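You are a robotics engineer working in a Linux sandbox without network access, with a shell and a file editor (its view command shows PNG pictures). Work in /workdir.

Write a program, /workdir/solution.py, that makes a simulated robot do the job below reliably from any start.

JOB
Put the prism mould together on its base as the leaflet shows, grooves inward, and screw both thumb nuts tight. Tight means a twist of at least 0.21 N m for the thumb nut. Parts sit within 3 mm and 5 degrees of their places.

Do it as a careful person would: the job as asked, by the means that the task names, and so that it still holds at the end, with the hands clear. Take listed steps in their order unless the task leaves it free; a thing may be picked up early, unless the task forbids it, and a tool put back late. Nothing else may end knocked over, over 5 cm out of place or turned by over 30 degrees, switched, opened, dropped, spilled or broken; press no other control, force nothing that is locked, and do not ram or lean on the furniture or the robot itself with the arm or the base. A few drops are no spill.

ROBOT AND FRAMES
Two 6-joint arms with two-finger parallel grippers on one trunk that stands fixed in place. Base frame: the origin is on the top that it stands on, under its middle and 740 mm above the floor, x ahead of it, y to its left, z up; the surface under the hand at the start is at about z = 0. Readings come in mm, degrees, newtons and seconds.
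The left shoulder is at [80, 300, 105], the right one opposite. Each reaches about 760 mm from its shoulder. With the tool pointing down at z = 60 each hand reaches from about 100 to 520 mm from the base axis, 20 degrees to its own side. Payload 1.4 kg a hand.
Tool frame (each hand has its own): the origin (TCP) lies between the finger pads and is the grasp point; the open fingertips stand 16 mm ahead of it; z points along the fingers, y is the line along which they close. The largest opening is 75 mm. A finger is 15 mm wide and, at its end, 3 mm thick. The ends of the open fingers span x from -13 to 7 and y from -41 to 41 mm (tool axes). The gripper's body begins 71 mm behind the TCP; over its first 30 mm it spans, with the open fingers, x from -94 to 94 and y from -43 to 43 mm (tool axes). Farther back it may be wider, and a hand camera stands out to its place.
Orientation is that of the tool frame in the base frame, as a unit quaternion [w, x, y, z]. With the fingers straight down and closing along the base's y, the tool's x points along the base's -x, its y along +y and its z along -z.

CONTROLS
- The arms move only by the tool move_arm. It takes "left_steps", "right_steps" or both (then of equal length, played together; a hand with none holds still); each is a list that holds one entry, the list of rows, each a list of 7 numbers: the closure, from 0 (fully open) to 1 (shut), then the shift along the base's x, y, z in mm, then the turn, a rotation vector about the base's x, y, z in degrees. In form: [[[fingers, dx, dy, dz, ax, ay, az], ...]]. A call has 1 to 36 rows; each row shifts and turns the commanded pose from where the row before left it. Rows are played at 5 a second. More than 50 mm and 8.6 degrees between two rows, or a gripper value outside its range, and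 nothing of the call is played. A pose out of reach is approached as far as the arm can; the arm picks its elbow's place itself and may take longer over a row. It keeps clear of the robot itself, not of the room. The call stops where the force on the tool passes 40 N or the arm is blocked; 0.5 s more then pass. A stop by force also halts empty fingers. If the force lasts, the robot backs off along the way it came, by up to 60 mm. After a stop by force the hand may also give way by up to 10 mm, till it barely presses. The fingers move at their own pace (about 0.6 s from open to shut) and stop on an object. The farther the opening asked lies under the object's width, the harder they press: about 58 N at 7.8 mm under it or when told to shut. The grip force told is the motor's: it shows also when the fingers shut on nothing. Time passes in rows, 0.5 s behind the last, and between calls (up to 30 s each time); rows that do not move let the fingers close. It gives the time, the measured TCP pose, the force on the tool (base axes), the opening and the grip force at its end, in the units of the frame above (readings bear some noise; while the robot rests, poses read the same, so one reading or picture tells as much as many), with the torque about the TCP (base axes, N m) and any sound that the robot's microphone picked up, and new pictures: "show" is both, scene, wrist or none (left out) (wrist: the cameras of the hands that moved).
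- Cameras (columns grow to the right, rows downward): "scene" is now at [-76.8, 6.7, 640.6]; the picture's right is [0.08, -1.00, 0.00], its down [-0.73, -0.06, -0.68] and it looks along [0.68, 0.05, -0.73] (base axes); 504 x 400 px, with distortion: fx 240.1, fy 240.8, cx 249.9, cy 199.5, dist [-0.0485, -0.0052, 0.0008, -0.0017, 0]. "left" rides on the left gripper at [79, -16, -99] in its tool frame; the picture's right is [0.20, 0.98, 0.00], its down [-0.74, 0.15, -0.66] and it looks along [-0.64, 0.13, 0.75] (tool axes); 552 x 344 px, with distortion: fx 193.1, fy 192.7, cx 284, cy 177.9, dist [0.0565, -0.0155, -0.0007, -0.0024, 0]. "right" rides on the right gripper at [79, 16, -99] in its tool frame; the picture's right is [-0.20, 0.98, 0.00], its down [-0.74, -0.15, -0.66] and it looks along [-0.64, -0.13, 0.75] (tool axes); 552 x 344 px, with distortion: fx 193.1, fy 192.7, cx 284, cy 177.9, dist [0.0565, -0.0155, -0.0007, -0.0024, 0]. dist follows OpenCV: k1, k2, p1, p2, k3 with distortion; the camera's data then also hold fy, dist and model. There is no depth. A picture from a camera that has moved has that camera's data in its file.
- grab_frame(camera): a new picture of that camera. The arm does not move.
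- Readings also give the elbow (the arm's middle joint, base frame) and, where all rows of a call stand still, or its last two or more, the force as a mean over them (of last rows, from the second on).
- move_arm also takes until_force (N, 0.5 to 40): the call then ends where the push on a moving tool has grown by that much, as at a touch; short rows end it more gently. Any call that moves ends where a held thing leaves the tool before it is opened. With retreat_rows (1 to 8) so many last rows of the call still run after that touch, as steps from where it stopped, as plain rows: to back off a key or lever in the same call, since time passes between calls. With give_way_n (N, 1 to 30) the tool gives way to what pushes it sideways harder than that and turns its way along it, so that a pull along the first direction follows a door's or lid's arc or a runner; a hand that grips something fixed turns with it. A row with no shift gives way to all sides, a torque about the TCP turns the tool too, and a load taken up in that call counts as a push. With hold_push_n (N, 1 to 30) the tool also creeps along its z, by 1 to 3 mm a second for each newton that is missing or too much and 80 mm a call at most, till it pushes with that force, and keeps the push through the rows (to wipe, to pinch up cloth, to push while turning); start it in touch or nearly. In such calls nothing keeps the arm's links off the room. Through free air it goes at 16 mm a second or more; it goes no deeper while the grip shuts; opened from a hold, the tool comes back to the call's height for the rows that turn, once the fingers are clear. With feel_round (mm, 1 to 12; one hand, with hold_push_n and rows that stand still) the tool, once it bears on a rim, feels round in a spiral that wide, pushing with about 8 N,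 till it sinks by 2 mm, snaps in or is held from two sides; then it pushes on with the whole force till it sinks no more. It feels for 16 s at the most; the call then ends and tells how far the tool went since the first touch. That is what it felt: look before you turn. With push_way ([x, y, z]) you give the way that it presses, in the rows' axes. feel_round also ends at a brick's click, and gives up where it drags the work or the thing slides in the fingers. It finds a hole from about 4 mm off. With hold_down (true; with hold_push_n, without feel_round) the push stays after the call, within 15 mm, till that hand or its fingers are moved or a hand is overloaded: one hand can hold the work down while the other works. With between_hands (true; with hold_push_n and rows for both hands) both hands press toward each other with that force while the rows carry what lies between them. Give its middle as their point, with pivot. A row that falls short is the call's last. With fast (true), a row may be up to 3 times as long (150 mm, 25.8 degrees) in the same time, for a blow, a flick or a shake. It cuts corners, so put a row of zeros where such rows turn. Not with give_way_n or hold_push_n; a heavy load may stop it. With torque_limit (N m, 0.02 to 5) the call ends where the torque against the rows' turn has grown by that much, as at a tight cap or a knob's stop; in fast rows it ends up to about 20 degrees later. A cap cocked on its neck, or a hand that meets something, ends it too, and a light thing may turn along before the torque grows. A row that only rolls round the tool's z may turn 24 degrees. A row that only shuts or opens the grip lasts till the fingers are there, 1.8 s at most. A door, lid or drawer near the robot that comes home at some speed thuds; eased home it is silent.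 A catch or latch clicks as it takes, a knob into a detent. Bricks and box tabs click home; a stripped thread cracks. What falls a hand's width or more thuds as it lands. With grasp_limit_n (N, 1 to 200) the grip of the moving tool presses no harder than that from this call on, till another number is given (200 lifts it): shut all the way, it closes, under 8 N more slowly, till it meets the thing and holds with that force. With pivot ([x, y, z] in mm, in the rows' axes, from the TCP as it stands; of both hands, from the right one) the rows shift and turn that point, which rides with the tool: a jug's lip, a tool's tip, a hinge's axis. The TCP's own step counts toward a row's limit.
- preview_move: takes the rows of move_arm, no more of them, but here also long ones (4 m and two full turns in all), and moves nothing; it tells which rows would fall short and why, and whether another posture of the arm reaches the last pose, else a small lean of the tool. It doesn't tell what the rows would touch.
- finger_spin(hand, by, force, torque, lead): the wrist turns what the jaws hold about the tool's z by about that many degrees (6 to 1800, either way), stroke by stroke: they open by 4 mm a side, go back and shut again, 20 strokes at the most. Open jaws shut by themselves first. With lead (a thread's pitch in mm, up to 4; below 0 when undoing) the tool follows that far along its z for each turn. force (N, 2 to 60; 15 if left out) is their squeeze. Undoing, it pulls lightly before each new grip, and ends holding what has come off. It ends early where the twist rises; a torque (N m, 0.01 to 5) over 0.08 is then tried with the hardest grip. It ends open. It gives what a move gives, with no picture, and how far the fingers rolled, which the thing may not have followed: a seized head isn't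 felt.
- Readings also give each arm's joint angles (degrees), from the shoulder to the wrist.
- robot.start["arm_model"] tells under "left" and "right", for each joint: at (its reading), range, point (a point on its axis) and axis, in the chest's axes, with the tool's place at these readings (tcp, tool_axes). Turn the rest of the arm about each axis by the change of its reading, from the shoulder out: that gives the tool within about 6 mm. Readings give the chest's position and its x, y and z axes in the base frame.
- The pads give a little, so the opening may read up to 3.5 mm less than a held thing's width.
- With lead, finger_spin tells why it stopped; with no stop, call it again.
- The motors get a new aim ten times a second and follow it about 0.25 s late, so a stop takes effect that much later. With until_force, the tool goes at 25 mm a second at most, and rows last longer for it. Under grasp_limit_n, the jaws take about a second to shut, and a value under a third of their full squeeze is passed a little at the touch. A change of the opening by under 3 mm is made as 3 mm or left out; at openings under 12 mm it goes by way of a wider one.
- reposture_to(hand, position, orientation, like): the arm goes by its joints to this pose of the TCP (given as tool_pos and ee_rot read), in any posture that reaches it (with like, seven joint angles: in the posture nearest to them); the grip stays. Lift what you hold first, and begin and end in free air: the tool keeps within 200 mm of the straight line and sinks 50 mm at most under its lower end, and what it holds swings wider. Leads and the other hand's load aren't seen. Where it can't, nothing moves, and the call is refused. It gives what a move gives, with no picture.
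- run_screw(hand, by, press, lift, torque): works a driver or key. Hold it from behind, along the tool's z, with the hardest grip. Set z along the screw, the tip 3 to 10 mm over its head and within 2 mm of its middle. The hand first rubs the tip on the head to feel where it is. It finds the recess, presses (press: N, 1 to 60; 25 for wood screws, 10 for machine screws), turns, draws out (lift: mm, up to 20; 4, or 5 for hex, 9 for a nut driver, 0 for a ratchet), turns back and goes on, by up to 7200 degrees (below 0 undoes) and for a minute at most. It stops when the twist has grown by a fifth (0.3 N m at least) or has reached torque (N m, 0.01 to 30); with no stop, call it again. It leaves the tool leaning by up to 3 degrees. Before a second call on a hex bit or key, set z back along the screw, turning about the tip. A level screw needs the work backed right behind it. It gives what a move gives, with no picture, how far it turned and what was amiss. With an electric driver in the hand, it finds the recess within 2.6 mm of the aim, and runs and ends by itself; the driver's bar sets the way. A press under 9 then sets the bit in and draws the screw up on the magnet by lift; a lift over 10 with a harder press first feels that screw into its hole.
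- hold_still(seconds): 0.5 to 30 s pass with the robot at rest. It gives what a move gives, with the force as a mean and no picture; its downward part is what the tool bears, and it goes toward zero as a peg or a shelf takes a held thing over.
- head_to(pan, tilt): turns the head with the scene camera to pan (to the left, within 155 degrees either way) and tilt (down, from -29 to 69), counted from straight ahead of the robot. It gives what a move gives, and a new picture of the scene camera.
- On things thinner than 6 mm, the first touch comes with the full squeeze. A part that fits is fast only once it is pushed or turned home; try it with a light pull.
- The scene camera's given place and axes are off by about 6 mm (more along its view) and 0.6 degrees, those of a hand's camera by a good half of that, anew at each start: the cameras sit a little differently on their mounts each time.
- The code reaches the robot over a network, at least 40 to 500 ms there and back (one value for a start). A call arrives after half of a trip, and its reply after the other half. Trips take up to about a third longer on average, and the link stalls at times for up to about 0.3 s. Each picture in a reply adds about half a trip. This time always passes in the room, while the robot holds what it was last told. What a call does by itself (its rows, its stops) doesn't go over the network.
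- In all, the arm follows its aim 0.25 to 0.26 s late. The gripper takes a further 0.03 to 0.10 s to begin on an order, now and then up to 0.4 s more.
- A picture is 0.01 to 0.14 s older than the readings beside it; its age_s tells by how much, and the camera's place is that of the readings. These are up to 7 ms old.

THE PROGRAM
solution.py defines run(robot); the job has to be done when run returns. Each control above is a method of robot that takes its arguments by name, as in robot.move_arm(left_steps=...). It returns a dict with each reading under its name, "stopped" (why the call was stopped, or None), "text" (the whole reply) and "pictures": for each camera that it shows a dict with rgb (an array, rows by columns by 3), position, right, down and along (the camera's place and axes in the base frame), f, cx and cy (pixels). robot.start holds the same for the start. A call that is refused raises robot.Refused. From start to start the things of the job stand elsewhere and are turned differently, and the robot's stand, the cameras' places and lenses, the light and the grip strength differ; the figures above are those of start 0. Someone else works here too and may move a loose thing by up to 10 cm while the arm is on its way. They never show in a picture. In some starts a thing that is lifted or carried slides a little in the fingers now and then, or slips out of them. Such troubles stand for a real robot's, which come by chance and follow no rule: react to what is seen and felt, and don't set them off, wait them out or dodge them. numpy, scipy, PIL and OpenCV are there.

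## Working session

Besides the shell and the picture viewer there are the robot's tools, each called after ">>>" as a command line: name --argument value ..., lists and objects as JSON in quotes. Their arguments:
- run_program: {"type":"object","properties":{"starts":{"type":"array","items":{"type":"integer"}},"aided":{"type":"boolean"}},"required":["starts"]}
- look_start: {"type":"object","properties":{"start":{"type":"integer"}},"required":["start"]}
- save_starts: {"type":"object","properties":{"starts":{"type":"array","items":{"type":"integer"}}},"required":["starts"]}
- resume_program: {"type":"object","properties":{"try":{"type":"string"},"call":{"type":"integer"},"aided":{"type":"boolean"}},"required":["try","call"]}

Start 0 reads:
t: 0.0
left_tool_pos: [396.8, 293.0, 109.2]
left_ee_rot: [-0.007, -0.002, 1.0, -0.009]
left_force: [-0.5, 0.1, 0.0]
left_torque: [-0.03, -0.02, -0.01]
left_grip_width: 74.9
left_grip_force: 0.0
left_joint angles: [0.6, 25.1, 0.0, 77.6, 78.1, 89.0, 0.8]
left_elbow: [192.0, 299.0, 344.1]
right_tool_pos: [398.7, -294.4, 120.9]
right_ee_rot: [-0.009, 0.002, 1.0, 0.005]
right_force: [-0.4, 0.2, 0.4]
right_torque: [0.03, -0.02, 0.03]
right_grip_width: 74.9
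right_grip_force: 0.0
right_joint angles: [0.6, 25.9, 0.0, 73.8, 81.4, 89.4, 0.8]
right_elbow: [195.0, -299.0, 343.1]
chest position: [-0.2, 0.0, 104.9]
chest axes: [[1.0, 0.0, 0.0], [0.0, 1.0, 0.0], [0.0, 0.0, 1.0]]
head pan, tilt: [4.6, 47.2]
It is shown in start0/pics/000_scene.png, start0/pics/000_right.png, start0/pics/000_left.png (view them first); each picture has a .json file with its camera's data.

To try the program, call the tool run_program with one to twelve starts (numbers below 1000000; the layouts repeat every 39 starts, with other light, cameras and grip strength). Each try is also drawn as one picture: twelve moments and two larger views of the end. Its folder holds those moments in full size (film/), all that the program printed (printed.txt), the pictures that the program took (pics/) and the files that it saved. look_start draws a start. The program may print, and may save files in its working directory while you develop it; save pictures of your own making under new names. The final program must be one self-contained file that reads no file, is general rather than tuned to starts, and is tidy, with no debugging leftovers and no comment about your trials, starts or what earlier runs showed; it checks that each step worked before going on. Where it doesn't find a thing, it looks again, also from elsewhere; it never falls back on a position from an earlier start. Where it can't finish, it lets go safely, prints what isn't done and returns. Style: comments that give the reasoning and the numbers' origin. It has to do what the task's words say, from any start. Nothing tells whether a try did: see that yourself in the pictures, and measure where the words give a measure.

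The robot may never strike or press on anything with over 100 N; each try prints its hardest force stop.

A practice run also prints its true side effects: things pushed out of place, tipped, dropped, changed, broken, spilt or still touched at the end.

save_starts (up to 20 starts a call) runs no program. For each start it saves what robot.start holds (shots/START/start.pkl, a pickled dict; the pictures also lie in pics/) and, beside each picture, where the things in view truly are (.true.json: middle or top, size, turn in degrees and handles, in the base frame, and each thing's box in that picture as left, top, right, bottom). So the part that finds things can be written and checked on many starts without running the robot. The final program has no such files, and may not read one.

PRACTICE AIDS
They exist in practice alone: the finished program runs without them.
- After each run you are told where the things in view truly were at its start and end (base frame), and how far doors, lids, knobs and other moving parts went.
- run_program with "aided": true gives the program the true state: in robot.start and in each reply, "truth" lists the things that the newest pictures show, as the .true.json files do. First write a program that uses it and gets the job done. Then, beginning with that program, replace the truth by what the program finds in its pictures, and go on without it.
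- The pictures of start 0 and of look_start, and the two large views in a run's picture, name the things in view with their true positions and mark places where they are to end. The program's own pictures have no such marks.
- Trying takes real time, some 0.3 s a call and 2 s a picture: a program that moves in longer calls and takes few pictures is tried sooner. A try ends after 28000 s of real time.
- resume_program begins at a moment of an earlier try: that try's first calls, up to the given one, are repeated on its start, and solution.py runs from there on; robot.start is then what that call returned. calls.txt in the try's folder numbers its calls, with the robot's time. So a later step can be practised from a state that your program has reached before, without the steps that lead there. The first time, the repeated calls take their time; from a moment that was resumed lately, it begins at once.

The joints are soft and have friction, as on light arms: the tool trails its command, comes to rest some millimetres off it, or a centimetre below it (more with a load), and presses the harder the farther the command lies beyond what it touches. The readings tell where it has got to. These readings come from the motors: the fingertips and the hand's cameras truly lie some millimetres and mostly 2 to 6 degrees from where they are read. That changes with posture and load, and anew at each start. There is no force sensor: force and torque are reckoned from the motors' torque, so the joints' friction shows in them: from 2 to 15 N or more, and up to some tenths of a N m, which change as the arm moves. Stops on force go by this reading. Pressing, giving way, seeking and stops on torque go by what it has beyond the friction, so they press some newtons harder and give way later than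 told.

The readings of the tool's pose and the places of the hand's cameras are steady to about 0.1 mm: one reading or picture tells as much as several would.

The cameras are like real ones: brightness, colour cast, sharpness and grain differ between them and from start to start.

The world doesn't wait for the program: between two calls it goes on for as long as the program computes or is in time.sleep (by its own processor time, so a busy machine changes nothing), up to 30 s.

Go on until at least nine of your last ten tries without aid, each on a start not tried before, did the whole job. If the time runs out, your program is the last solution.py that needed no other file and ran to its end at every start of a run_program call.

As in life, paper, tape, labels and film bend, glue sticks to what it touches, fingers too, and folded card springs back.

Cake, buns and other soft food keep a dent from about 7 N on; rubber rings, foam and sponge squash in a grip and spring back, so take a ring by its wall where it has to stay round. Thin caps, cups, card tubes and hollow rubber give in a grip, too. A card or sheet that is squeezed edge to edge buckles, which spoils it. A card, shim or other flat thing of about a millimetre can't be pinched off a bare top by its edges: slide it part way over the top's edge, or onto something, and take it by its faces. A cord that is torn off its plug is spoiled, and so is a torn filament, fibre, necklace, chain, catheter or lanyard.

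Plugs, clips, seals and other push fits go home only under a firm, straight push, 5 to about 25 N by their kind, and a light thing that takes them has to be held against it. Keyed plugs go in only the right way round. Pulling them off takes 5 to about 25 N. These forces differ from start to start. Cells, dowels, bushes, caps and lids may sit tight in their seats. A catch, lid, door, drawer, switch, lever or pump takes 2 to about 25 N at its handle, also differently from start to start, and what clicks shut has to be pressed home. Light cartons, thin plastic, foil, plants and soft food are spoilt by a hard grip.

```bash
cd /workdir; ls -laR . | head -50; cat start0/pics/*.json; nproc; free -g; python3 -c "import cv2, scipy, numpy; print(cv2.__version__, scipy.__version__, numpy.__version__)"; pip list 2>/dev/null
```

```text
.:
total 16
drwxr-xr-x  4 agent agent 4096 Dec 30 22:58 .
drwxr-xr-x 22 root  root  4096 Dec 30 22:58 ..
drwxr-xr-x  2 agent agent 4096 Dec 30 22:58 pics
drwxr-xr-x  3 agent agent 4096 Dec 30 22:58 start0

./pics:
total 8
drwxr-xr-x 2 agent agent 4096 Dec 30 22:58 .
drwxr-xr-x 4 agent agent 4096 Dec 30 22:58 ..

./start0:
total 12
drwxr-xr-x 3 agent agent 4096 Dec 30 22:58 .
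drwxr-xr-x 4 agent agent 4096 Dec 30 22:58 ..
drwxr-xr-x 2 agent agent 4096 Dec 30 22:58 pics

./start0/pics:
total 840
drwxr-xr-x 2 agent agent   4096 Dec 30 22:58 .
drwxr-xr-x 3 agent agent   4096 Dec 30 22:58 ..
-rw-r--r-- 1 agent agent    274 Jan  1  1970 000_left.json
-rw-r--r-- 1 agent agent 247400 Jan  1  1970 000_left.png
-rw-r--r-- 1 agent agent    276 Jan  1  1970 000_right.json
-rw-r--r-- 1 agent agent 287048 Jan  1  1970 000_right.png
-rw-r--r-- 1 agent agent    272 Jan  1  1970 000_scene.json
-rw-r--r-- 1 agent agent 297112 Jan  1  1970 000_scene.png
{"position": [320.0, 277.5, 209.5], "right": [-0.2075, 0.9781, -0.0138], "down": [0.7483, 0.1678, 0.6417], "along": [0.63, 0.1229, -0.7668], "f": 193.1, "cx": 284.0, "cy": 177.9, "fy": 192.7, "dist": [0.0565, -0.0155, -0.0007, -0.0024, 0], "model": "radial", "age_s": 0.088}{"position": [321.2, -278.1, 222.4], "right": [0.2068, 0.9784, 0.0057], "down": [0.7507, -0.1624, 0.6404], "along": [0.6274, -0.1281, -0.768], "f": 193.1, "cx": 284.0, "cy": 177.9, "fy": 192.7, "dist": [0.0565, -0.0155, -0.0007, -0.0024, 0], "model": "radial", "age_s": 0.095}{"position": [-76.8, 6.7, 640.6], "right": [0.0802, -0.9968, 0.0], "down": [-0.7317, -0.0589, -0.6791], "along": [0.6769, 0.0545, -0.734], "f": 240.1, "cx": 249.9, "cy": 199.5, "fy": 240.8, "dist": [-0.0485, -0.0052, 0.0008, -0.0017, 0], "model": "radial", "age_s": 0.105}2
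               total        used        free      shared  buff/cache   available
Mem:               3           0           3           0           0           3
Swap:              0           0           0
4.12.0 1.16.1 2.3.5
```

View /workdir/start0/pics/000_scene.png

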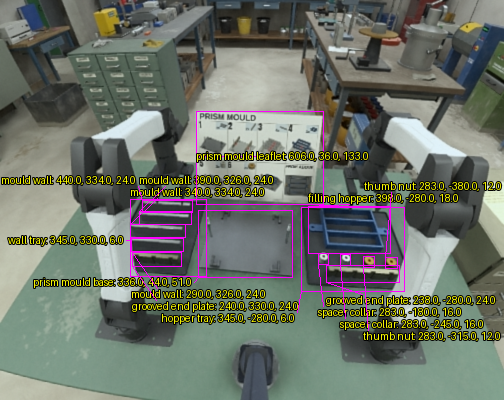

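View /workdir/start0/pics/000_right.png

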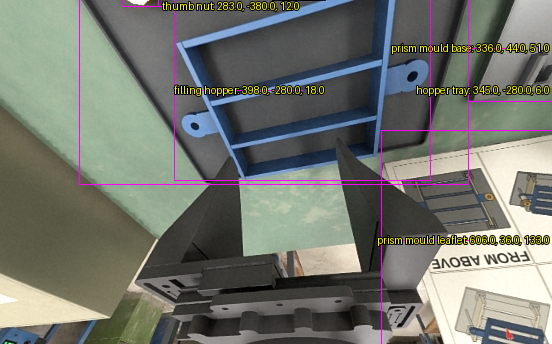

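View /workdir/start0/pics/000_left.png

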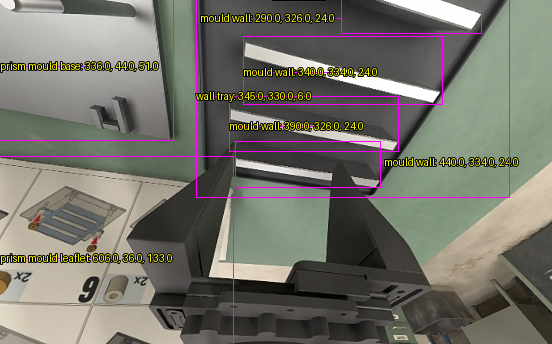

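>>> save_starts --starts '[0,1,2,3,4,5,6,7,8,9,10,11,12,13,14,15,16,17,18,19]'

```text
shots/0: start.pkl, pics/000_scene.true.json, pics/000_right.true.json, pics/000_left.true.json
shots/1: start.pkl, pics/000_scene.true.json, pics/000_right.true.json, pics/000_left.true.json
shots/2: start.pkl, pics/000_scene.true.json, pics/000_right.true.json, pics/000_left.true.json
shots/3: start.pkl, pics/000_scene.true.json, pics/000_right.true.json, pics/000_left.true.json
shots/4: start.pkl, pics/000_scene.true.json, pics/000_right.true.json, pics/000_left.true.json
shots/5: start.pkl, pics/000_scene.true.json, pics/000_right.true.json, pics/000_left.true.json
shots/6: start.pkl, pics/000_scene.true.json, pics/000_right.true.json, pics/000_left.true.json
shots/7: start.pkl, pics/000_scene.true.json, pics/000_right.true.json, pics/000_left.true.json
shots/8: start.pkl, pics/000_scene.true.json, pics/000_right.true.json, pics/000_left.true.json
shots/9: start.pkl, pics/000_scene.true.json, pics/000_right.true.json, pics/000_left.true.json
shots/10: start.pkl, pics/000_scene.true.json, pics/000_right.true.json, pics/000_left.true.json
shots/11: start.pkl, pics/000_scene.true.json, pics/000_right.true.json, pics/000_left.true.json
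shots/12: start.pkl, pics/000_scene.true.json, pics/000_right.true.json, pics/000_left.true.json
shots/13: start.pkl, pics/000_scene.true.json, pics/000_right.true.json, pics/000_left.true.json
shots/14: start.pkl, pics/000_scene.true.json, pics/000_right.true.json, pics/000_left.true.json
shots/15: start.pkl, pics/000_scene.true.json, pics/000_right.true.json, pics/000_left.true.json
shots/16: start.pkl, pics/000_scene.true.json, pics/000_right.true.json, pics/000_left.true.json
shots/17: start.pkl, pics/000_scene.true.json, pics/000_right.true.json, pics/000_left.true.json
shots/18: start.pkl, pics/000_scene.true.json, pics/000_right.true.json, pics/000_left.true.json
shots/19: start.pkl, pics/000_scene.true.json, pics/000_right.true.json, pics/000_left.true.json
```

>>> look_start --start 1

```text
t: 0.0
left_tool_pos: [397.7, 293.1, 113.0]
left_ee_rot: [-0.005, -0.003, 1.0, -0.007]
left_force: [0.5, 0.0, 0.3]
left_torque: [-0.01, -0.01, -0.03]
left_grip_width: 75.0
left_grip_force: 0.1
left_joint angles: [0.7, 25.1, 0.0, 76.7, 78.8, 89.2, 0.9]
left_elbow: [192.0, 298.0, 344.0]
right_tool_pos: [397.5, -293.9, 121.4]
right_ee_rot: [-0.011, 0.003, 1.0, 0.006]
right_force: [-0.4, 0.0, -0.4]
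right_torque: [0.0, -0.01, 0.04]
right_grip_width: 75.0
right_grip_force: 0.1
right_joint angles: [0.6, 25.9, 0.0, 73.8, 81.6, 89.2, 0.9]
right_elbow: [195.1, -298.9, 342.9]
chest position: [-0.1, 0.0, 105.0]
chest axes: [[1.0, 0.0, 0.0], [0.0, 1.0, 0.0], [0.0, 0.0, 1.0]]
head pan, tilt: [2.8, 59.1]
pictures: runs/002_start1/pics/000_scene.png, runs/002_start1/pics/000_right.png, runs/002_start1/pics/000_left.png
```

```bash
cd /workdir; cat shots/0/pics/000_scene.true.json; echo; python3 -c "
import pickle
d=pickle.load(open('shots/0/start.pkl','rb'))
for k,v in d.items():
    if k=='pictures':
        for c,p in v.items(): print(c,{kk:(vv if kk!='rgb' else vv.shape) for kk,vv in p.items()})
    else: print(k,repr(v))
"; ls shots/0/pics runs/002_start1 runs/002_start1/pics
```

```text
{"time_s": 0.0, "things": [{"name": "prism mould base", "centre": [336.0, 44.0, 51.0], "size": [270.0, 215.0, 102.0], "yaw": -91.0, "tilt": 0, "foot_top_z": [0.0, 102.0], "box": [198, 210, 292, 277]}, {"name": "mould wall", "centre": [290.0, 326.0, 24.0], "size": [167.0, 10.0, 40.0], "yaw": -90.0, "tilt": 0, "foot_top_z": [4.0, 44.0], "box": [131, 238, 183, 251]}, {"name": "mould wall", "centre": [340.0, 334.0, 24.0], "size": [167.0, 10.0, 40.0], "yaw": -90.0, "tilt": 0, "foot_top_z": [4.0, 44.0], "box": [130, 224, 185, 237]}, {"name": "mould wall", "centre": [390.0, 326.0, 24.0], "size": [167.0, 10.0, 40.0], "yaw": -90.0, "tilt": 0, "foot_top_z": [4.0, 44.0], "box": [139, 211, 191, 224]}, {"name": "mould wall", "centre": [440.0, 334.0, 24.0], "size": [167.0, 10.0, 40.0], "yaw": -90.0, "tilt": 0, "foot_top_z": [4.0, 44.0], "box": [142, 200, 192, 212]}, {"name": "grooved end plate", "centre": [240.0, 330.0, 24.0], "size": [12.0, 190.0, 40.0], "yaw": 0.0, "tilt": 0, "foot_top_z": [4.0, 44.0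], "box": [132, 252, 181, 266]}, {"name": "grooved end plate", "centre": [238.0, -280.0, 24.0], "size": [12.0, 190.0, 40.0], "yaw": 0.0, "tilt": 0, "foot_top_z": [4.0, 44.0], "box": [326, 265, 399, 282]}, {"name": "filling hopper", "centre": [398.0, -280.0, 18.0], "size": [264.0, 150.0, 28.0], "yaw": -90.0, "tilt": 0, "foot_top_z": [4.0, 32.0], "box": [308, 206, 390, 253]}, {"name": "spacer collar", "centre": [283.0, -180.0, 16.0], "size": [22.0, 22.0, 24.0], "yaw": -90.0, "tilt": 0, "foot_top_z": [4.0, 28.0], "box": [318, 253, 328, 264]}, {"name": "spacer collar", "centre": [283.0, -245.0, 16.0], "size": [22.0, 22.0, 24.0], "yaw": -90.0, "tilt": 0, "foot_top_z": [4.0, 28.0], "box": [340, 254, 350, 265]}, {"name": "thumb nut", "centre": [283.0, -315.0, 12.0], "size": [28.0, 28.0, 16.0], "yaw": -90.0, "tilt": 0, "foot_top_z": [4.0, 20.0], "box": [363, 256, 374, 267]}, {"name": "thumb nut", "centre": [283.0, -380.0, 12.0], "size": [28.0, 28.0, 16.0], "yaw": -90.0, "tilt": 0, "foot_top_z": [4.0, 20.0], "box": [385, 257, 397, 268]}, {"name": "wall tray", "centre": [345.0, 330.0, 6.0], "size": [240.0, 280.0, 12.0], "yaw": -90.0, "tilt": 0, "foot_top_z": [0.0, 12.0], "box": [130, 199, 206, 276]}, {"name": "hopper tray", "centre": [345.0, -280.0, 6.0], "size": [300.0, 280.0, 12.0], "yaw": -90.0, "tilt": 0, "foot_top_z": [0.0, 12.0], "box": [301, 207, 404, 291]}, {"name": "prism mould leaflet", "centre": [606.0, 36.0, 133.0], "size": [420.0, 193.0, 265.0], "yaw": -90.0, "tilt": 0, "foot_top_z": [0.0, 265.0], "box": [196, 111, 323, 204]}]}
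stopped None
text 't: 0.0\nleft_tool_pos: [396.8, 293.0, 109.2]\nleft_ee_rot: [-0.007, -0.002, 1.0, -0.009]\nleft_force: [-0.5, 0.1, 0.0]\nleft_torque: [-0.03, -0.02, -0.01]\nleft_grip_width: 74.9\nleft_grip_force: 0.0\nleft_joint angles: [0.6, 25.1, 0.0, 77.6, 78.1, 89.0, 0.8]\nleft_elbow: [192.0, 299.0, 344.1]\nright_tool_pos: [398.7, -294.4, 120.9]\nright_ee_rot: [-0.009, 0.002, 1.0, 0.005]\nright_force: [-0.4, 0.2, 0.4]\nright_torque: [0.03, -0.02, 0.03]\nright_grip_width: 74.9\nright_grip_force: 0.0\nright_joint angles: [0.6, 25.9, 0.0, 73.8, 81.4, 89.4, 0.8]\nright_elbow: [195.0, -299.0, 343.1]\nchest position: [-0.2, 0.0, 104.9]\nchest axes: [[1.0, 0.0, 0.0], [0.0, 1.0, 0.0], [0.0, 0.0, 1.0]]\nhead pan, tilt: [4.6, 47.2]'
t 0.0
left_tool_pos [396.8, 293.0, 109.2]
left_ee_rot [-0.007, -0.002, 1.0, -0.009]
left_force [-0.5, 0.1, 0.0]
left_torque [-0.03, -0.02, -0.01]
left_grip_width 74.9
left_grip_force 0.0
left_joint angles [0.6, 25.1, 0.0, 77.6, 78.1, 89.0, 0.8]
left_elbow [192.0, 299.0, 344.1]
right_tool_pos [398.7, -294.4, 120.9]
right_ee_rot [-0.009, 0.002, 1.0, 0.005]
right_force [-0.4, 0.2, 0.4]
right_torque [0.03, -0.02, 0.03]
right_grip_width 74.9
right_grip_force 0.0
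right_joint angles [0.6, 25.9, 0.0, 73.8, 81.4, 89.4, 0.8]
right_elbow [195.0, -299.0, 343.1]
chest position [-0.2, 0.0, 104.9]
chest axes [[1.0, 0.0, 0.0], [0.0, 1.0, 0.0], [0.0, 0.0, 1.0]]
head pan, tilt [4.6, 47.2]
scene {'position': array([-76.8,   6.7, 640.6]), 'right': array([ 0.0802, -0.9968,  0.    ]), 'down': array([-0.7317, -0.0589, -0.6791]), 'along': array([ 0.6769,  0.0545, -0.734 ]), 'f': 240.1, 'cx': 249.9, 'cy': 199.5, 'fy': 240.8, 'dist': array([-0.0485, -0.0052,  0.0008, -0.0017,  0.    ]), 'model': 'radial', 'age_s': 0.105, 'rgb': (400, 504, 3)}
right {'position': array([ 321.2, -278.1,  222.4]), 'right': array([0.2068, 0.9784, 0.0057]), 'down': array([ 0.7507, -0.1624,  0.6404]), 'along': array([ 0.6274, -0.1281, -0.768 ]), 'f': 193.1, 'cx': 284.0, 'cy': 177.9, 'fy': 192.7, 'dist': array([ 0.0565, -0.0155, -0.0007, -0.0024,  0.    ]), 'model': 'radial', 'age_s': 0.095, 'rgb': (344, 552, 3)}
left {'position': array([320. , 277.5, 209.5]), 'right': array([-0.2075,  0.9781, -0.0138]), 'down': array([0.7483, 0.1678, 0.6417]), 'along': array([ 0.63  ,  0.1229, -0.7668]), 'f': 193.1, 'cx': 284.0, 'cy': 177.9, 'fy': 192.7, 'dist': array([ 0.0565, -0.0155, -0.0007, -0.0024,  0.    ]), 'model': 'radial', 'age_s': 0.088, 'rgb': (344, 552, 3)}
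arm_model {'left': {'at': [0.61, 25.12, 0.0, 77.58, 78.1, 89.01, 0.84], 'range': [[-148.0, 173.0], [-88.0, 118.0], [0.0, 0.0], [2.0, 175.0], [-88.0, 88.0], [2.0, 178.0], [-118.0, 118.0]], 'point': [[60.0, 300.0, -40.9], [80.0, 299.8, 0.0], [80.0, 299.8, 0.0], [192.1, 298.6, 239.1], [444.3, 295.9, 243.7], [482.7, 295.5, 169.2], [442.7, 295.3, 134.4]], 'axis': [[0.0, 0.0, -1.0], [0.0106, 0.9999, 0.0], [0.0, 0.0, 0.0], [0.0106, 0.9999, 0.0], [0.0106, 0.9999, 0.0], [0.9998, -0.0106, -0.014], [0.0142, 0.0172, 0.9998]], 'slides': [False, False, False, False, False, False, False], 'tcp': [396.9, 292.9, 4.1], 'tool_axes': [[-0.9999, -0.004, 0.0143], [-0.0043, 0.9998, -0.0171], [-0.0142, -0.0172, -0.9998]]}, 'right': {'at': [0.58, 25.9, 0.0, 73.77, 81.36, 89.39, 0.83], 'range': [[-148.0, 173.0], [-88.0, 118.0], [0.0, 0.0], [2.0, 175.0], [-88.0, 88.0], [2.0, 178.0], [-118.0, 118.0]], 'point': [[60.0, -300.0, -40.9], [80.0, -299.8, 0.0], [80.0, -299.8, 0.0], [195.3, -298.6, 237.5], [446.9, -296.0, 255.5], [485.0, -295.7, 180.9], [444.9, -295.7, 146.3]], 'axis': [[0.0, 0.0, 1.0], [-0.0102, 0.9999, 0.0], [0.0, 0.0, 0.0], [-0.0102, 0.9999, 0.0], [-0.0102, 0.9999, 0.0], [-0.9998, -0.0102, 0.0179], [-0.018, 0.0104, -0.9998]], 'slides': [False, False, False, False, False, False, False], 'tcp': [398.6, -294.2, 16.1], 'tool_axes': [[-0.9998, 0.0043, 0.018], [0.0045, 0.9999, 0.0104], [-0.018, 0.0104, -0.9998]]}}
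runs/002_start1:
pics

runs/002_start1/pics:
000_left.json
000_left.png
000_right.json
000_right.png
000_scene.json
000_scene.png

shots/0/pics:
000_left.json
000_left.png
000_left.true.json
000_right.json
000_right.png
000_right.true.json
000_scene.json
000_scene.png
000_scene.true.json
```

View /workdir/runs/002_start1/pics/000_scene.png

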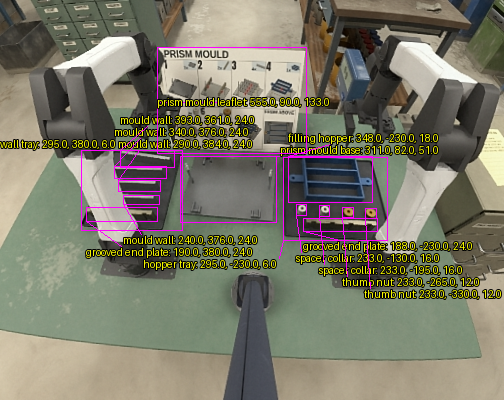

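```bash
cd /workdir; mkdir -p v; cat > tl.py <<'EOF'
import pickle, json, numpy as np, cv2
def load(s):
    return pickle.load(open(f'shots/{s}/start.pkl','rb'))
def truth(s):
    return json.load(open(f'shots/{s}/pics/000_scene.true.json'))['things']
def save(name, rgb, k=1):
    if k!=1: rgb=cv2.resize(rgb,None,fx=k,fy=k,interpolation=cv2.INTER_CUBIC)
    cv2.imwrite(name, rgb[...,::-1])
EOF
python3 -c "
from tl import *
d=load(0)
save('v/a.png', d['scene']['rgb'][100:310,110:420],5)
for s in range(20):
    t=truth(s)
    print(s, load(s)['head pan, tilt'], load(s)['scene']['position'])
    for x in t:
        if x['name'] in ('prism mould base','wall tray','hopper tray','prism mould leaflet'): print('   ',x['name'],x['centre'],x['size'],x['yaw'])
"
```

```text
Traceback (most recent call last):
  File "<string>", line 4, in <module>
    save('v/a.png', d['scene']['rgb'][100:310,110:420],5)
                    ~^^^^^^^^^
KeyError: 'scene'
```

View /workdir/v/a.png

```text
The path /workdir/v/a.png does not exist. Please provide a valid path.
```

```bash
cd /workdir; python3 -c "
from tl import *
d=load(0)
save('v/a.png', d['pictures']['scene']['rgb'][100:310,110:420],5)
for s in range(20):
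    t=truth(s)
    print(s, load(s)['head pan, tilt'], load(s)['pictures']['scene']['position'])
    for x in t:
        if x['name'] in ('prism mould base','wall tray','hopper tray','prism mould leaflet'): print('   ',x['name'],x['centre'],x['size'],x['yaw'])
"
```

```text
0 [4.6, 47.2] [-76.8   6.7 640.6]
    prism mould base [336.0, 44.0, 51.0] [270.0, 215.0, 102.0] -91.0
    wall tray [345.0, 330.0, 6.0] [240.0, 280.0, 12.0] -90.0
    hopper tray [345.0, -280.0, 6.0] [300.0, 280.0, 12.0] -90.0
    prism mould leaflet [606.0, 36.0, 133.0] [420.0, 193.0, 265.0] -90.0
1 [2.8, 59.1] [-89.4   3.4 624.6]
    prism mould base [311.0, 82.0, 51.0] [270.0, 215.0, 102.0] -93.0
    hopper tray [295.0, -230.0, 6.0] [300.0, 280.0, 12.0] -90.0
    wall tray [295.0, 380.0, 6.0] [240.0, 280.0, 12.0] -90.0
    prism mould leaflet [555.0, 90.0, 133.0] [420.0, 193.0, 265.0] -90.0
2 [3.6, 47.9] [-77.4   5.3 639.6]
    prism mould base [307.0, 91.0, 51.0] [270.0, 215.0, 102.0] -89.0
    hopper tray [295.0, -230.0, 6.0] [300.0, 280.0, 12.0] -90.0
    wall tray [295.0, 380.0, 6.0] [240.0, 280.0, 12.0] -90.0
    prism mould leaflet [550.0, 101.0, 133.0] [420.0, 193.0, 265.0] -89.0
3 [9.7, 50.3] [-80.7  13.5 636.2]
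    prism mould base [282.0, 79.0, 51.0] [270.0, 215.0, 102.0] -92.0
    hopper tray [295.0, -230.0, 6.0] [300.0, 280.0, 12.0] -90.0
    wall tray [295.0, 380.0, 6.0] [240.0, 280.0, 12.0] -90.0
    prism mould leaflet [551.0, 110.0, 133.0] [420.0, 193.0, 265.0] -91.0
4 [1.9, 55.5] [-85.1   2.5 629.2]
    prism mould base [315.0, 49.0, 51.0] [270.0, 215.0, 102.0] -93.0
    wall tray [345.0, 330.0, 6.0] [240.0, 280.0, 12.0] -90.0
    hopper tray [345.0, -280.0, 6.0] [300.0, 280.0, 12.0] -90.0
    prism mould leaflet [605.0, 40.0, 133.0] [420.0, 193.0, 265.0] -90.0
5 [-0.4, 62.4] [-9.350e+01 -5.000e-01  6.206e+02]
    prism mould base [311.0, 51.0, 51.0] [270.0, 215.0, 102.0] -92.0
    wall tray [345.0, 330.0, 6.0] [240.0, 280.0, 12.0] -90.0
    hopper tray [345.0, -280.0, 6.0] [300.0, 280.0, 12.0] -90.0
    prism mould leaflet [605.0, 40.0, 133.0] [420.0, 193.0, 265.0] -90.0
6 [1.7, 55.6] [-85.3   2.2 629. ]
    prism mould base [311.0, 48.0, 51.0] [270.0, 215.0, 102.0] -88.0
    wall tray [345.0, 330.0, 6.0] [240.0, 280.0, 12.0] -90.0
    hopper tray [345.0, -280.0, 6.0] [300.0, 280.0, 12.0] -90.0
    prism mould leaflet [601.0, 21.0, 133.0] [420.0, 193.0, 265.0] -90.0
7 [12.9, 64.2] [-97.4  14.3 618.6]
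    prism mould base [282.0, 86.0, 51.0] [270.0, 215.0, 102.0] -90.0
    hopper tray [295.0, -230.0, 6.0] [300.0, 280.0, 12.0] -90.0
    wall tray [295.0, 380.0, 6.0] [240.0, 280.0, 12.0] -90.0
    prism mould leaflet [555.0, 90.0, 133.0] [420.0, 193.0, 265.0] -90.0
8 [5.1, 67.0] [-99.8   5.4 615.6]
    prism mould base [306.0, 47.0, 51.0] [270.0, 215.0, 102.0] -89.0
    wall tray [345.0, 330.0, 6.0] [240.0, 280.0, 12.0] -90.0
    hopper tray [345.0, -280.0, 6.0] [300.0, 280.0, 12.0] -90.0
    prism mould leaflet [603.0, 21.0, 133.0] [420.0, 193.0, 265.0] -90.0
9 [7.1, 58.3] [-88.9   8.9 625.6]
    prism mould base [268.0, 83.0, 51.0] [270.0, 215.0, 102.0] -95.0
    hopper tray [295.0, -230.0, 6.0] [300.0, 280.0, 12.0] -90.0
    wall tray [295.0, 380.0, 6.0] [240.0, 280.0, 12.0] -90.0
    prism mould leaflet [555.0, 90.0, 133.0] [420.0, 193.0, 265.0] -90.0
10 [7.1, 57.9] [-88.5   9.  626.1]
    prism mould base [277.0, 86.0, 51.0] [270.0, 215.0, 102.0] -97.0
    hopper tray [295.0, -230.0, 6.0] [300.0, 280.0, 12.0] -90.0
    wall tray [295.0, 380.0, 6.0] [240.0, 280.0, 12.0] -90.0
    prism mould leaflet [555.0, 90.0, 133.0] [420.0, 193.0, 265.0] -90.0
11 [3.6, 53.1] [-82.5   4.9 632.4]
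    prism mould base [309.0, 38.0, 51.0] [270.0, 215.0, 102.0] -87.0
    wall tray [345.0, 330.0, 6.0] [240.0, 280.0, 12.0] -90.0
    hopper tray [345.0, -280.0, 6.0] [300.0, 280.0, 12.0] -90.0
    prism mould leaflet [605.0, 40.0, 133.0] [420.0, 193.0, 265.0] -90.0
12 [6.3, 61.1] [-92.2   7.5 622.1]
    prism mould base [279.0, 81.0, 51.0] [270.0, 215.0, 102.0] -89.0
    hopper tray [295.0, -230.0, 6.0] [300.0, 280.0, 12.0] -90.0
    wall tray [295.0, 380.0, 6.0] [240.0, 280.0, 12.0] -90.0
    prism mould leaflet [555.0, 90.0, 133.0] [420.0, 193.0, 265.0] -90.0
13 [3.1, 58.4] [-88.6   3.9 625.5]
    prism mould base [312.0, 48.0, 51.0] [270.0, 215.0, 102.0] -88.0
    hopper tray [345.0, -280.0, 6.0] [300.0, 280.0, 12.0] -90.0
    wall tray [345.0, 330.0, 6.0] [240.0, 280.0, 12.0] -90.0
    prism mould leaflet [605.0, 27.0, 133.0] [420.0, 193.0, 265.0] -89.0
14 [6.8, 55.1] [-85.1   8.9 629.7]
    prism mould base [323.0, 77.0, 51.0] [270.0, 215.0, 102.0] -93.0
    hopper tray [345.0, -230.0, 6.0] [300.0, 280.0, 12.0] -90.0
    wall tray [345.0, 380.0, 6.0] [240.0, 280.0, 12.0] -90.0
    prism mould leaflet [605.0, 90.0, 133.0] [420.0, 193.0, 265.0] -90.0
15 [6.9, 53.5] [-83.5   9.2 631.8]
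    prism mould base [347.0, 81.0, 51.0] [270.0, 215.0, 102.0] -85.0
    hopper tray [345.0, -230.0, 6.0] [300.0, 280.0, 12.0] -90.0
    wall tray [345.0, 380.0, 6.0] [240.0, 280.0, 12.0] -90.0
    prism mould leaflet [605.0, 90.0, 133.0] [420.0, 193.0, 265.0] -90.0
16 [0.2, 45.4] [-7.490e+01  2.000e-01  6.433e+02]
    prism mould base [311.0, 37.0, 51.0] [270.0, 215.0, 102.0] -96.0
    wall tray [345.0, 330.0, 6.0] [240.0, 280.0, 12.0] -90.0
    hopper tray [345.0, -280.0, 6.0] [300.0, 280.0, 12.0] -90.0
    prism mould leaflet [605.0, 40.0, 133.0] [420.0, 193.0, 265.0] -90.0
17 [6.8, 54.5] [-84.5   9.1 630.5]
    prism mould base [315.0, 79.0, 51.0] [270.0, 215.0, 102.0] -89.0
    hopper tray [295.0, -230.0, 6.0] [300.0, 280.0, 12.0] -90.0
    wall tray [295.0, 380.0, 6.0] [240.0, 280.0, 12.0] -90.0
    prism mould leaflet [550.0, 91.0, 133.0] [420.0, 193.0, 265.0] -91.0
18 [2.7, 53.5] [-83.    3.6 631.7]
    prism mould base [359.0, 44.0, 51.0] [270.0, 215.0, 102.0] -94.0
    wall tray [345.0, 330.0, 6.0] [240.0, 280.0, 12.0] -90.0
    hopper tray [345.0, -280.0, 6.0] [300.0, 280.0, 12.0] -90.0
    prism mould leaflet [605.0, 40.0, 133.0] [420.0, 193.0, 265.0] -90.0
19 [4.1, 60.7] [-91.5   4.8 622.7]
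    prism mould base [324.0, 52.0, 51.0] [270.0, 215.0, 102.0] -90.0
    wall tray [345.0, 330.0, 6.0] [240.0, 280.0, 12.0] -90.0
    hopper tray [345.0, -280.0, 6.0] [300.0, 280.0, 12.0] -90.0
    prism mould leaflet [603.0, 81.0, 133.0] [420.0, 193.0, 265.0] -91.0
```

View /workdir/v/a.png

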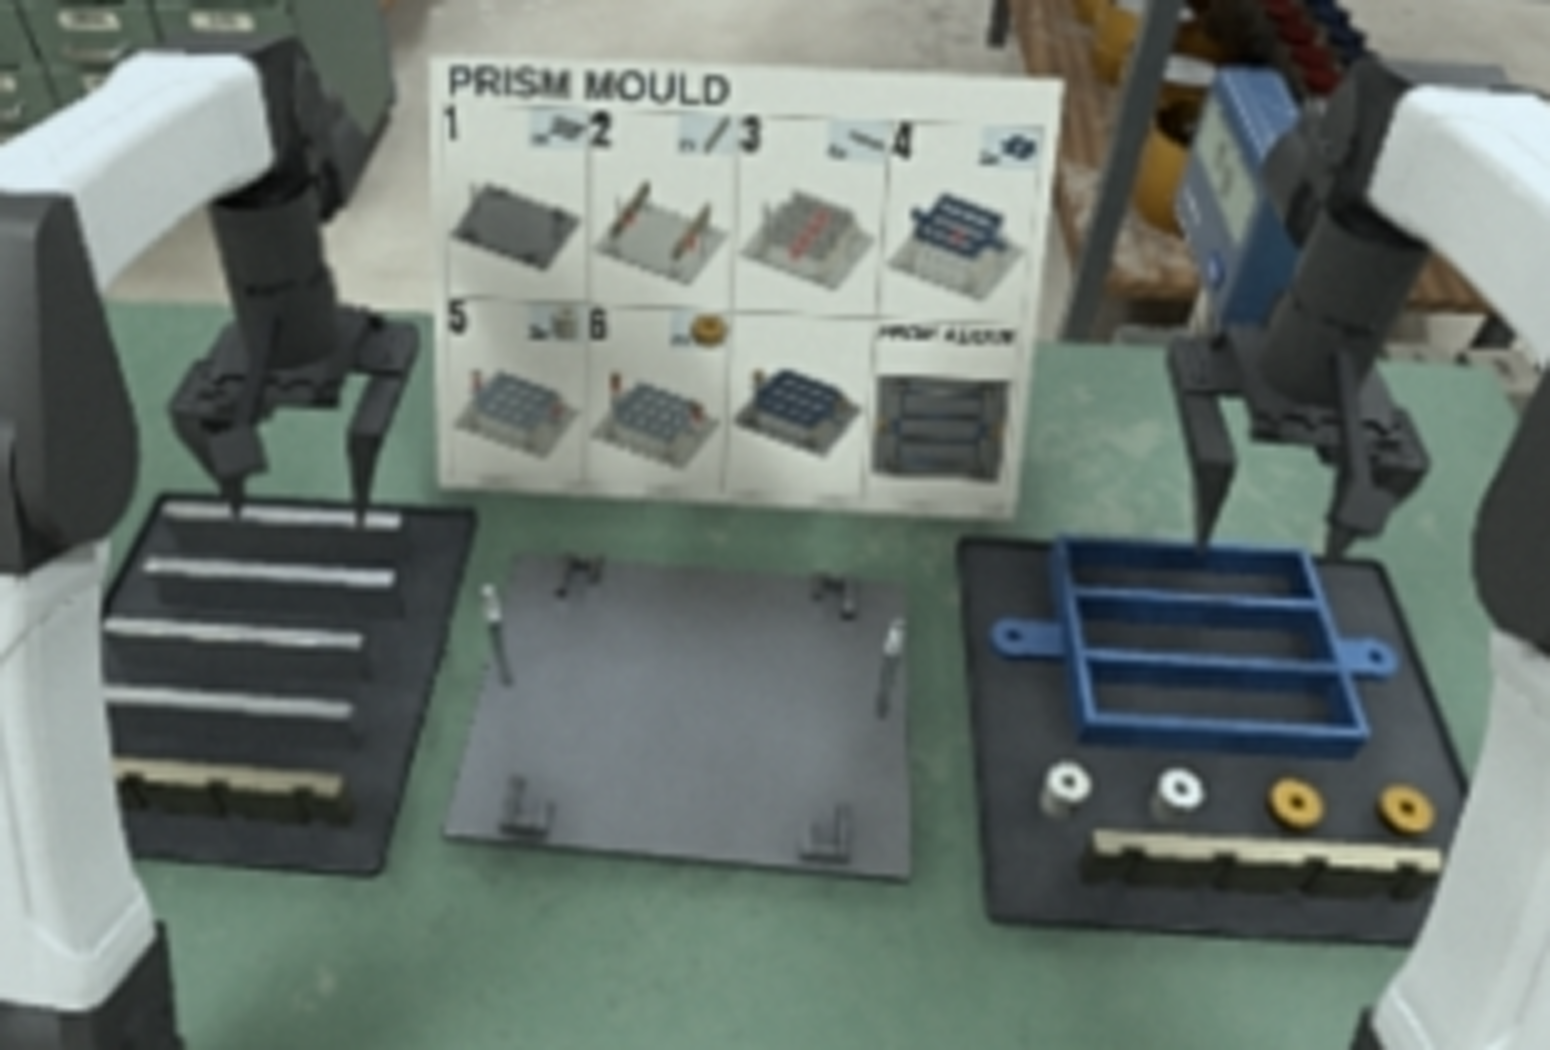

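>>> save_starts --starts '[20,21,22,23,24,25,26,27,28,29,30,31,32,33,34,35,36,37,38]'

```text
shots/20: start.pkl, pics/000_scene.true.json, pics/000_right.true.json, pics/000_left.true.json
shots/21: start.pkl, pics/000_scene.true.json, pics/000_right.true.json, pics/000_left.true.json
shots/22: start.pkl, pics/000_scene.true.json, pics/000_right.true.json, pics/000_left.true.json
shots/23: start.pkl, pics/000_scene.true.json, pics/000_right.true.json, pics/000_left.true.json
shots/24: start.pkl, pics/000_scene.true.json, pics/000_right.true.json, pics/000_left.true.json
shots/25: start.pkl, pics/000_scene.true.json, pics/000_right.true.json, pics/000_left.true.json
shots/26: start.pkl, pics/000_scene.true.json, pics/000_right.true.json, pics/000_left.true.json
shots/27: start.pkl, pics/000_scene.true.json, pics/000_right.true.json, pics/000_left.true.json
shots/28: start.pkl, pics/000_scene.true.json, pics/000_right.true.json, pics/000_left.true.json
shots/29: start.pkl, pics/000_scene.true.json, pics/000_right.true.json, pics/000_left.true.json
shots/30: start.pkl, pics/000_scene.true.json, pics/000_right.true.json, pics/000_left.true.json
shots/31: start.pkl, pics/000_scene.true.json, pics/000_right.true.json, pics/000_left.true.json
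shots/32: start.pkl, pics/000_scene.true.json, pics/000_right.true.json, pics/000_left.true.json
shots/33: start.pkl, pics/000_scene.true.json, pics/000_right.true.json, pics/000_left.true.json
shots/34: start.pkl, pics/000_scene.true.json, pics/000_right.true.json, pics/000_left.true.json
shots/35: start.pkl, pics/000_scene.true.json, pics/000_right.true.json, pics/000_left.true.json
shots/36: start.pkl, pics/000_scene.true.json, pics/000_right.true.json, pics/000_left.true.json
shots/37: start.pkl, pics/000_scene.true.json, pics/000_right.true.json, pics/000_left.true.json
shots/38: start.pkl, pics/000_scene.true.json, pics/000_right.true.json, pics/000_left.true.json
```

```bash
cd /workdir; python3 -c "
from tl import *
for s in range(39):
    t=truth(s)
    d=load(s)
    print(s, d['head pan, tilt'], d['chest position'], d['left_tool_pos'], d['right_tool_pos'], d['pictures']['scene']['rgb'].shape,d['pictures']['scene']['f'],d['pictures']['left']['rgb'].shape,d['pictures']['left']['f'])
    print('    ',' | '.join('%s %d,%d,%d'%(x['name'].split()[-1][:4],x['centre'][0],x['centre'][1],x['yaw']) for x in t))
ims=[load(s)['pictures']['scene']['rgb'] for s in range(12)]
ims=[cv2.resize(i,(504,400)) for i in ims]
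save('v/a.png', np.vstack([np.hstack(ims[i*4:i*4+4]) for i in range(3)]))
"
```

```text
0 [4.6, 47.2] [-0.2, 0.0, 104.9] [396.8, 293.0, 109.2] [398.7, -294.4, 120.9] (400, 504, 3) 240.1 (344, 552, 3) 193.1
     base 336,44,-91 | wall 290,326,-90 | wall 340,334,-90 | wall 390,326,-90 | wall 440,334,-90 | plat 240,330,0 | plat 238,-280,0 | hopp 398,-280,-90 | coll 283,-180,-90 | coll 283,-245,-90 | nut 283,-315,-90 | nut 283,-380,-90 | tray 345,330,-90 | tray 345,-280,-90 | leaf 606,36,-90
1 [2.8, 59.1] [-0.1, 0.0, 105.0] [397.7, 293.1, 113.0] [397.5, -293.9, 121.4] (400, 504, 3) 237.0 (344, 552, 3) 193.1Traceback (most recent call last):
  File "<string>", line 7, in <module>
    print('    ',' | '.join('%s %d,%d,%d'%(x['name'].split()[-1][:4],x['centre'][0],x['centre'][1],x['yaw']) for x in t))
                 ~~~~~~~~~~^^^^^^^^^^^^^^^^^^^^^^^^^^^^^^^^^^^^^^^^^^^^^^^^^^^^^^^^^^^^^^^^^^^^^^^^^^^^^^^^^^^^^^^^^^^^^
  File "<string>", line 7, in <genexpr>
    print('    ',' | '.join('%s %d,%d,%d'%(x['name'].split()[-1][:4],x['centre'][0],x['centre'][1],x['yaw']) for x in t))
                                                                                                   ~^^^^^^^
KeyError: 'yaw'
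```

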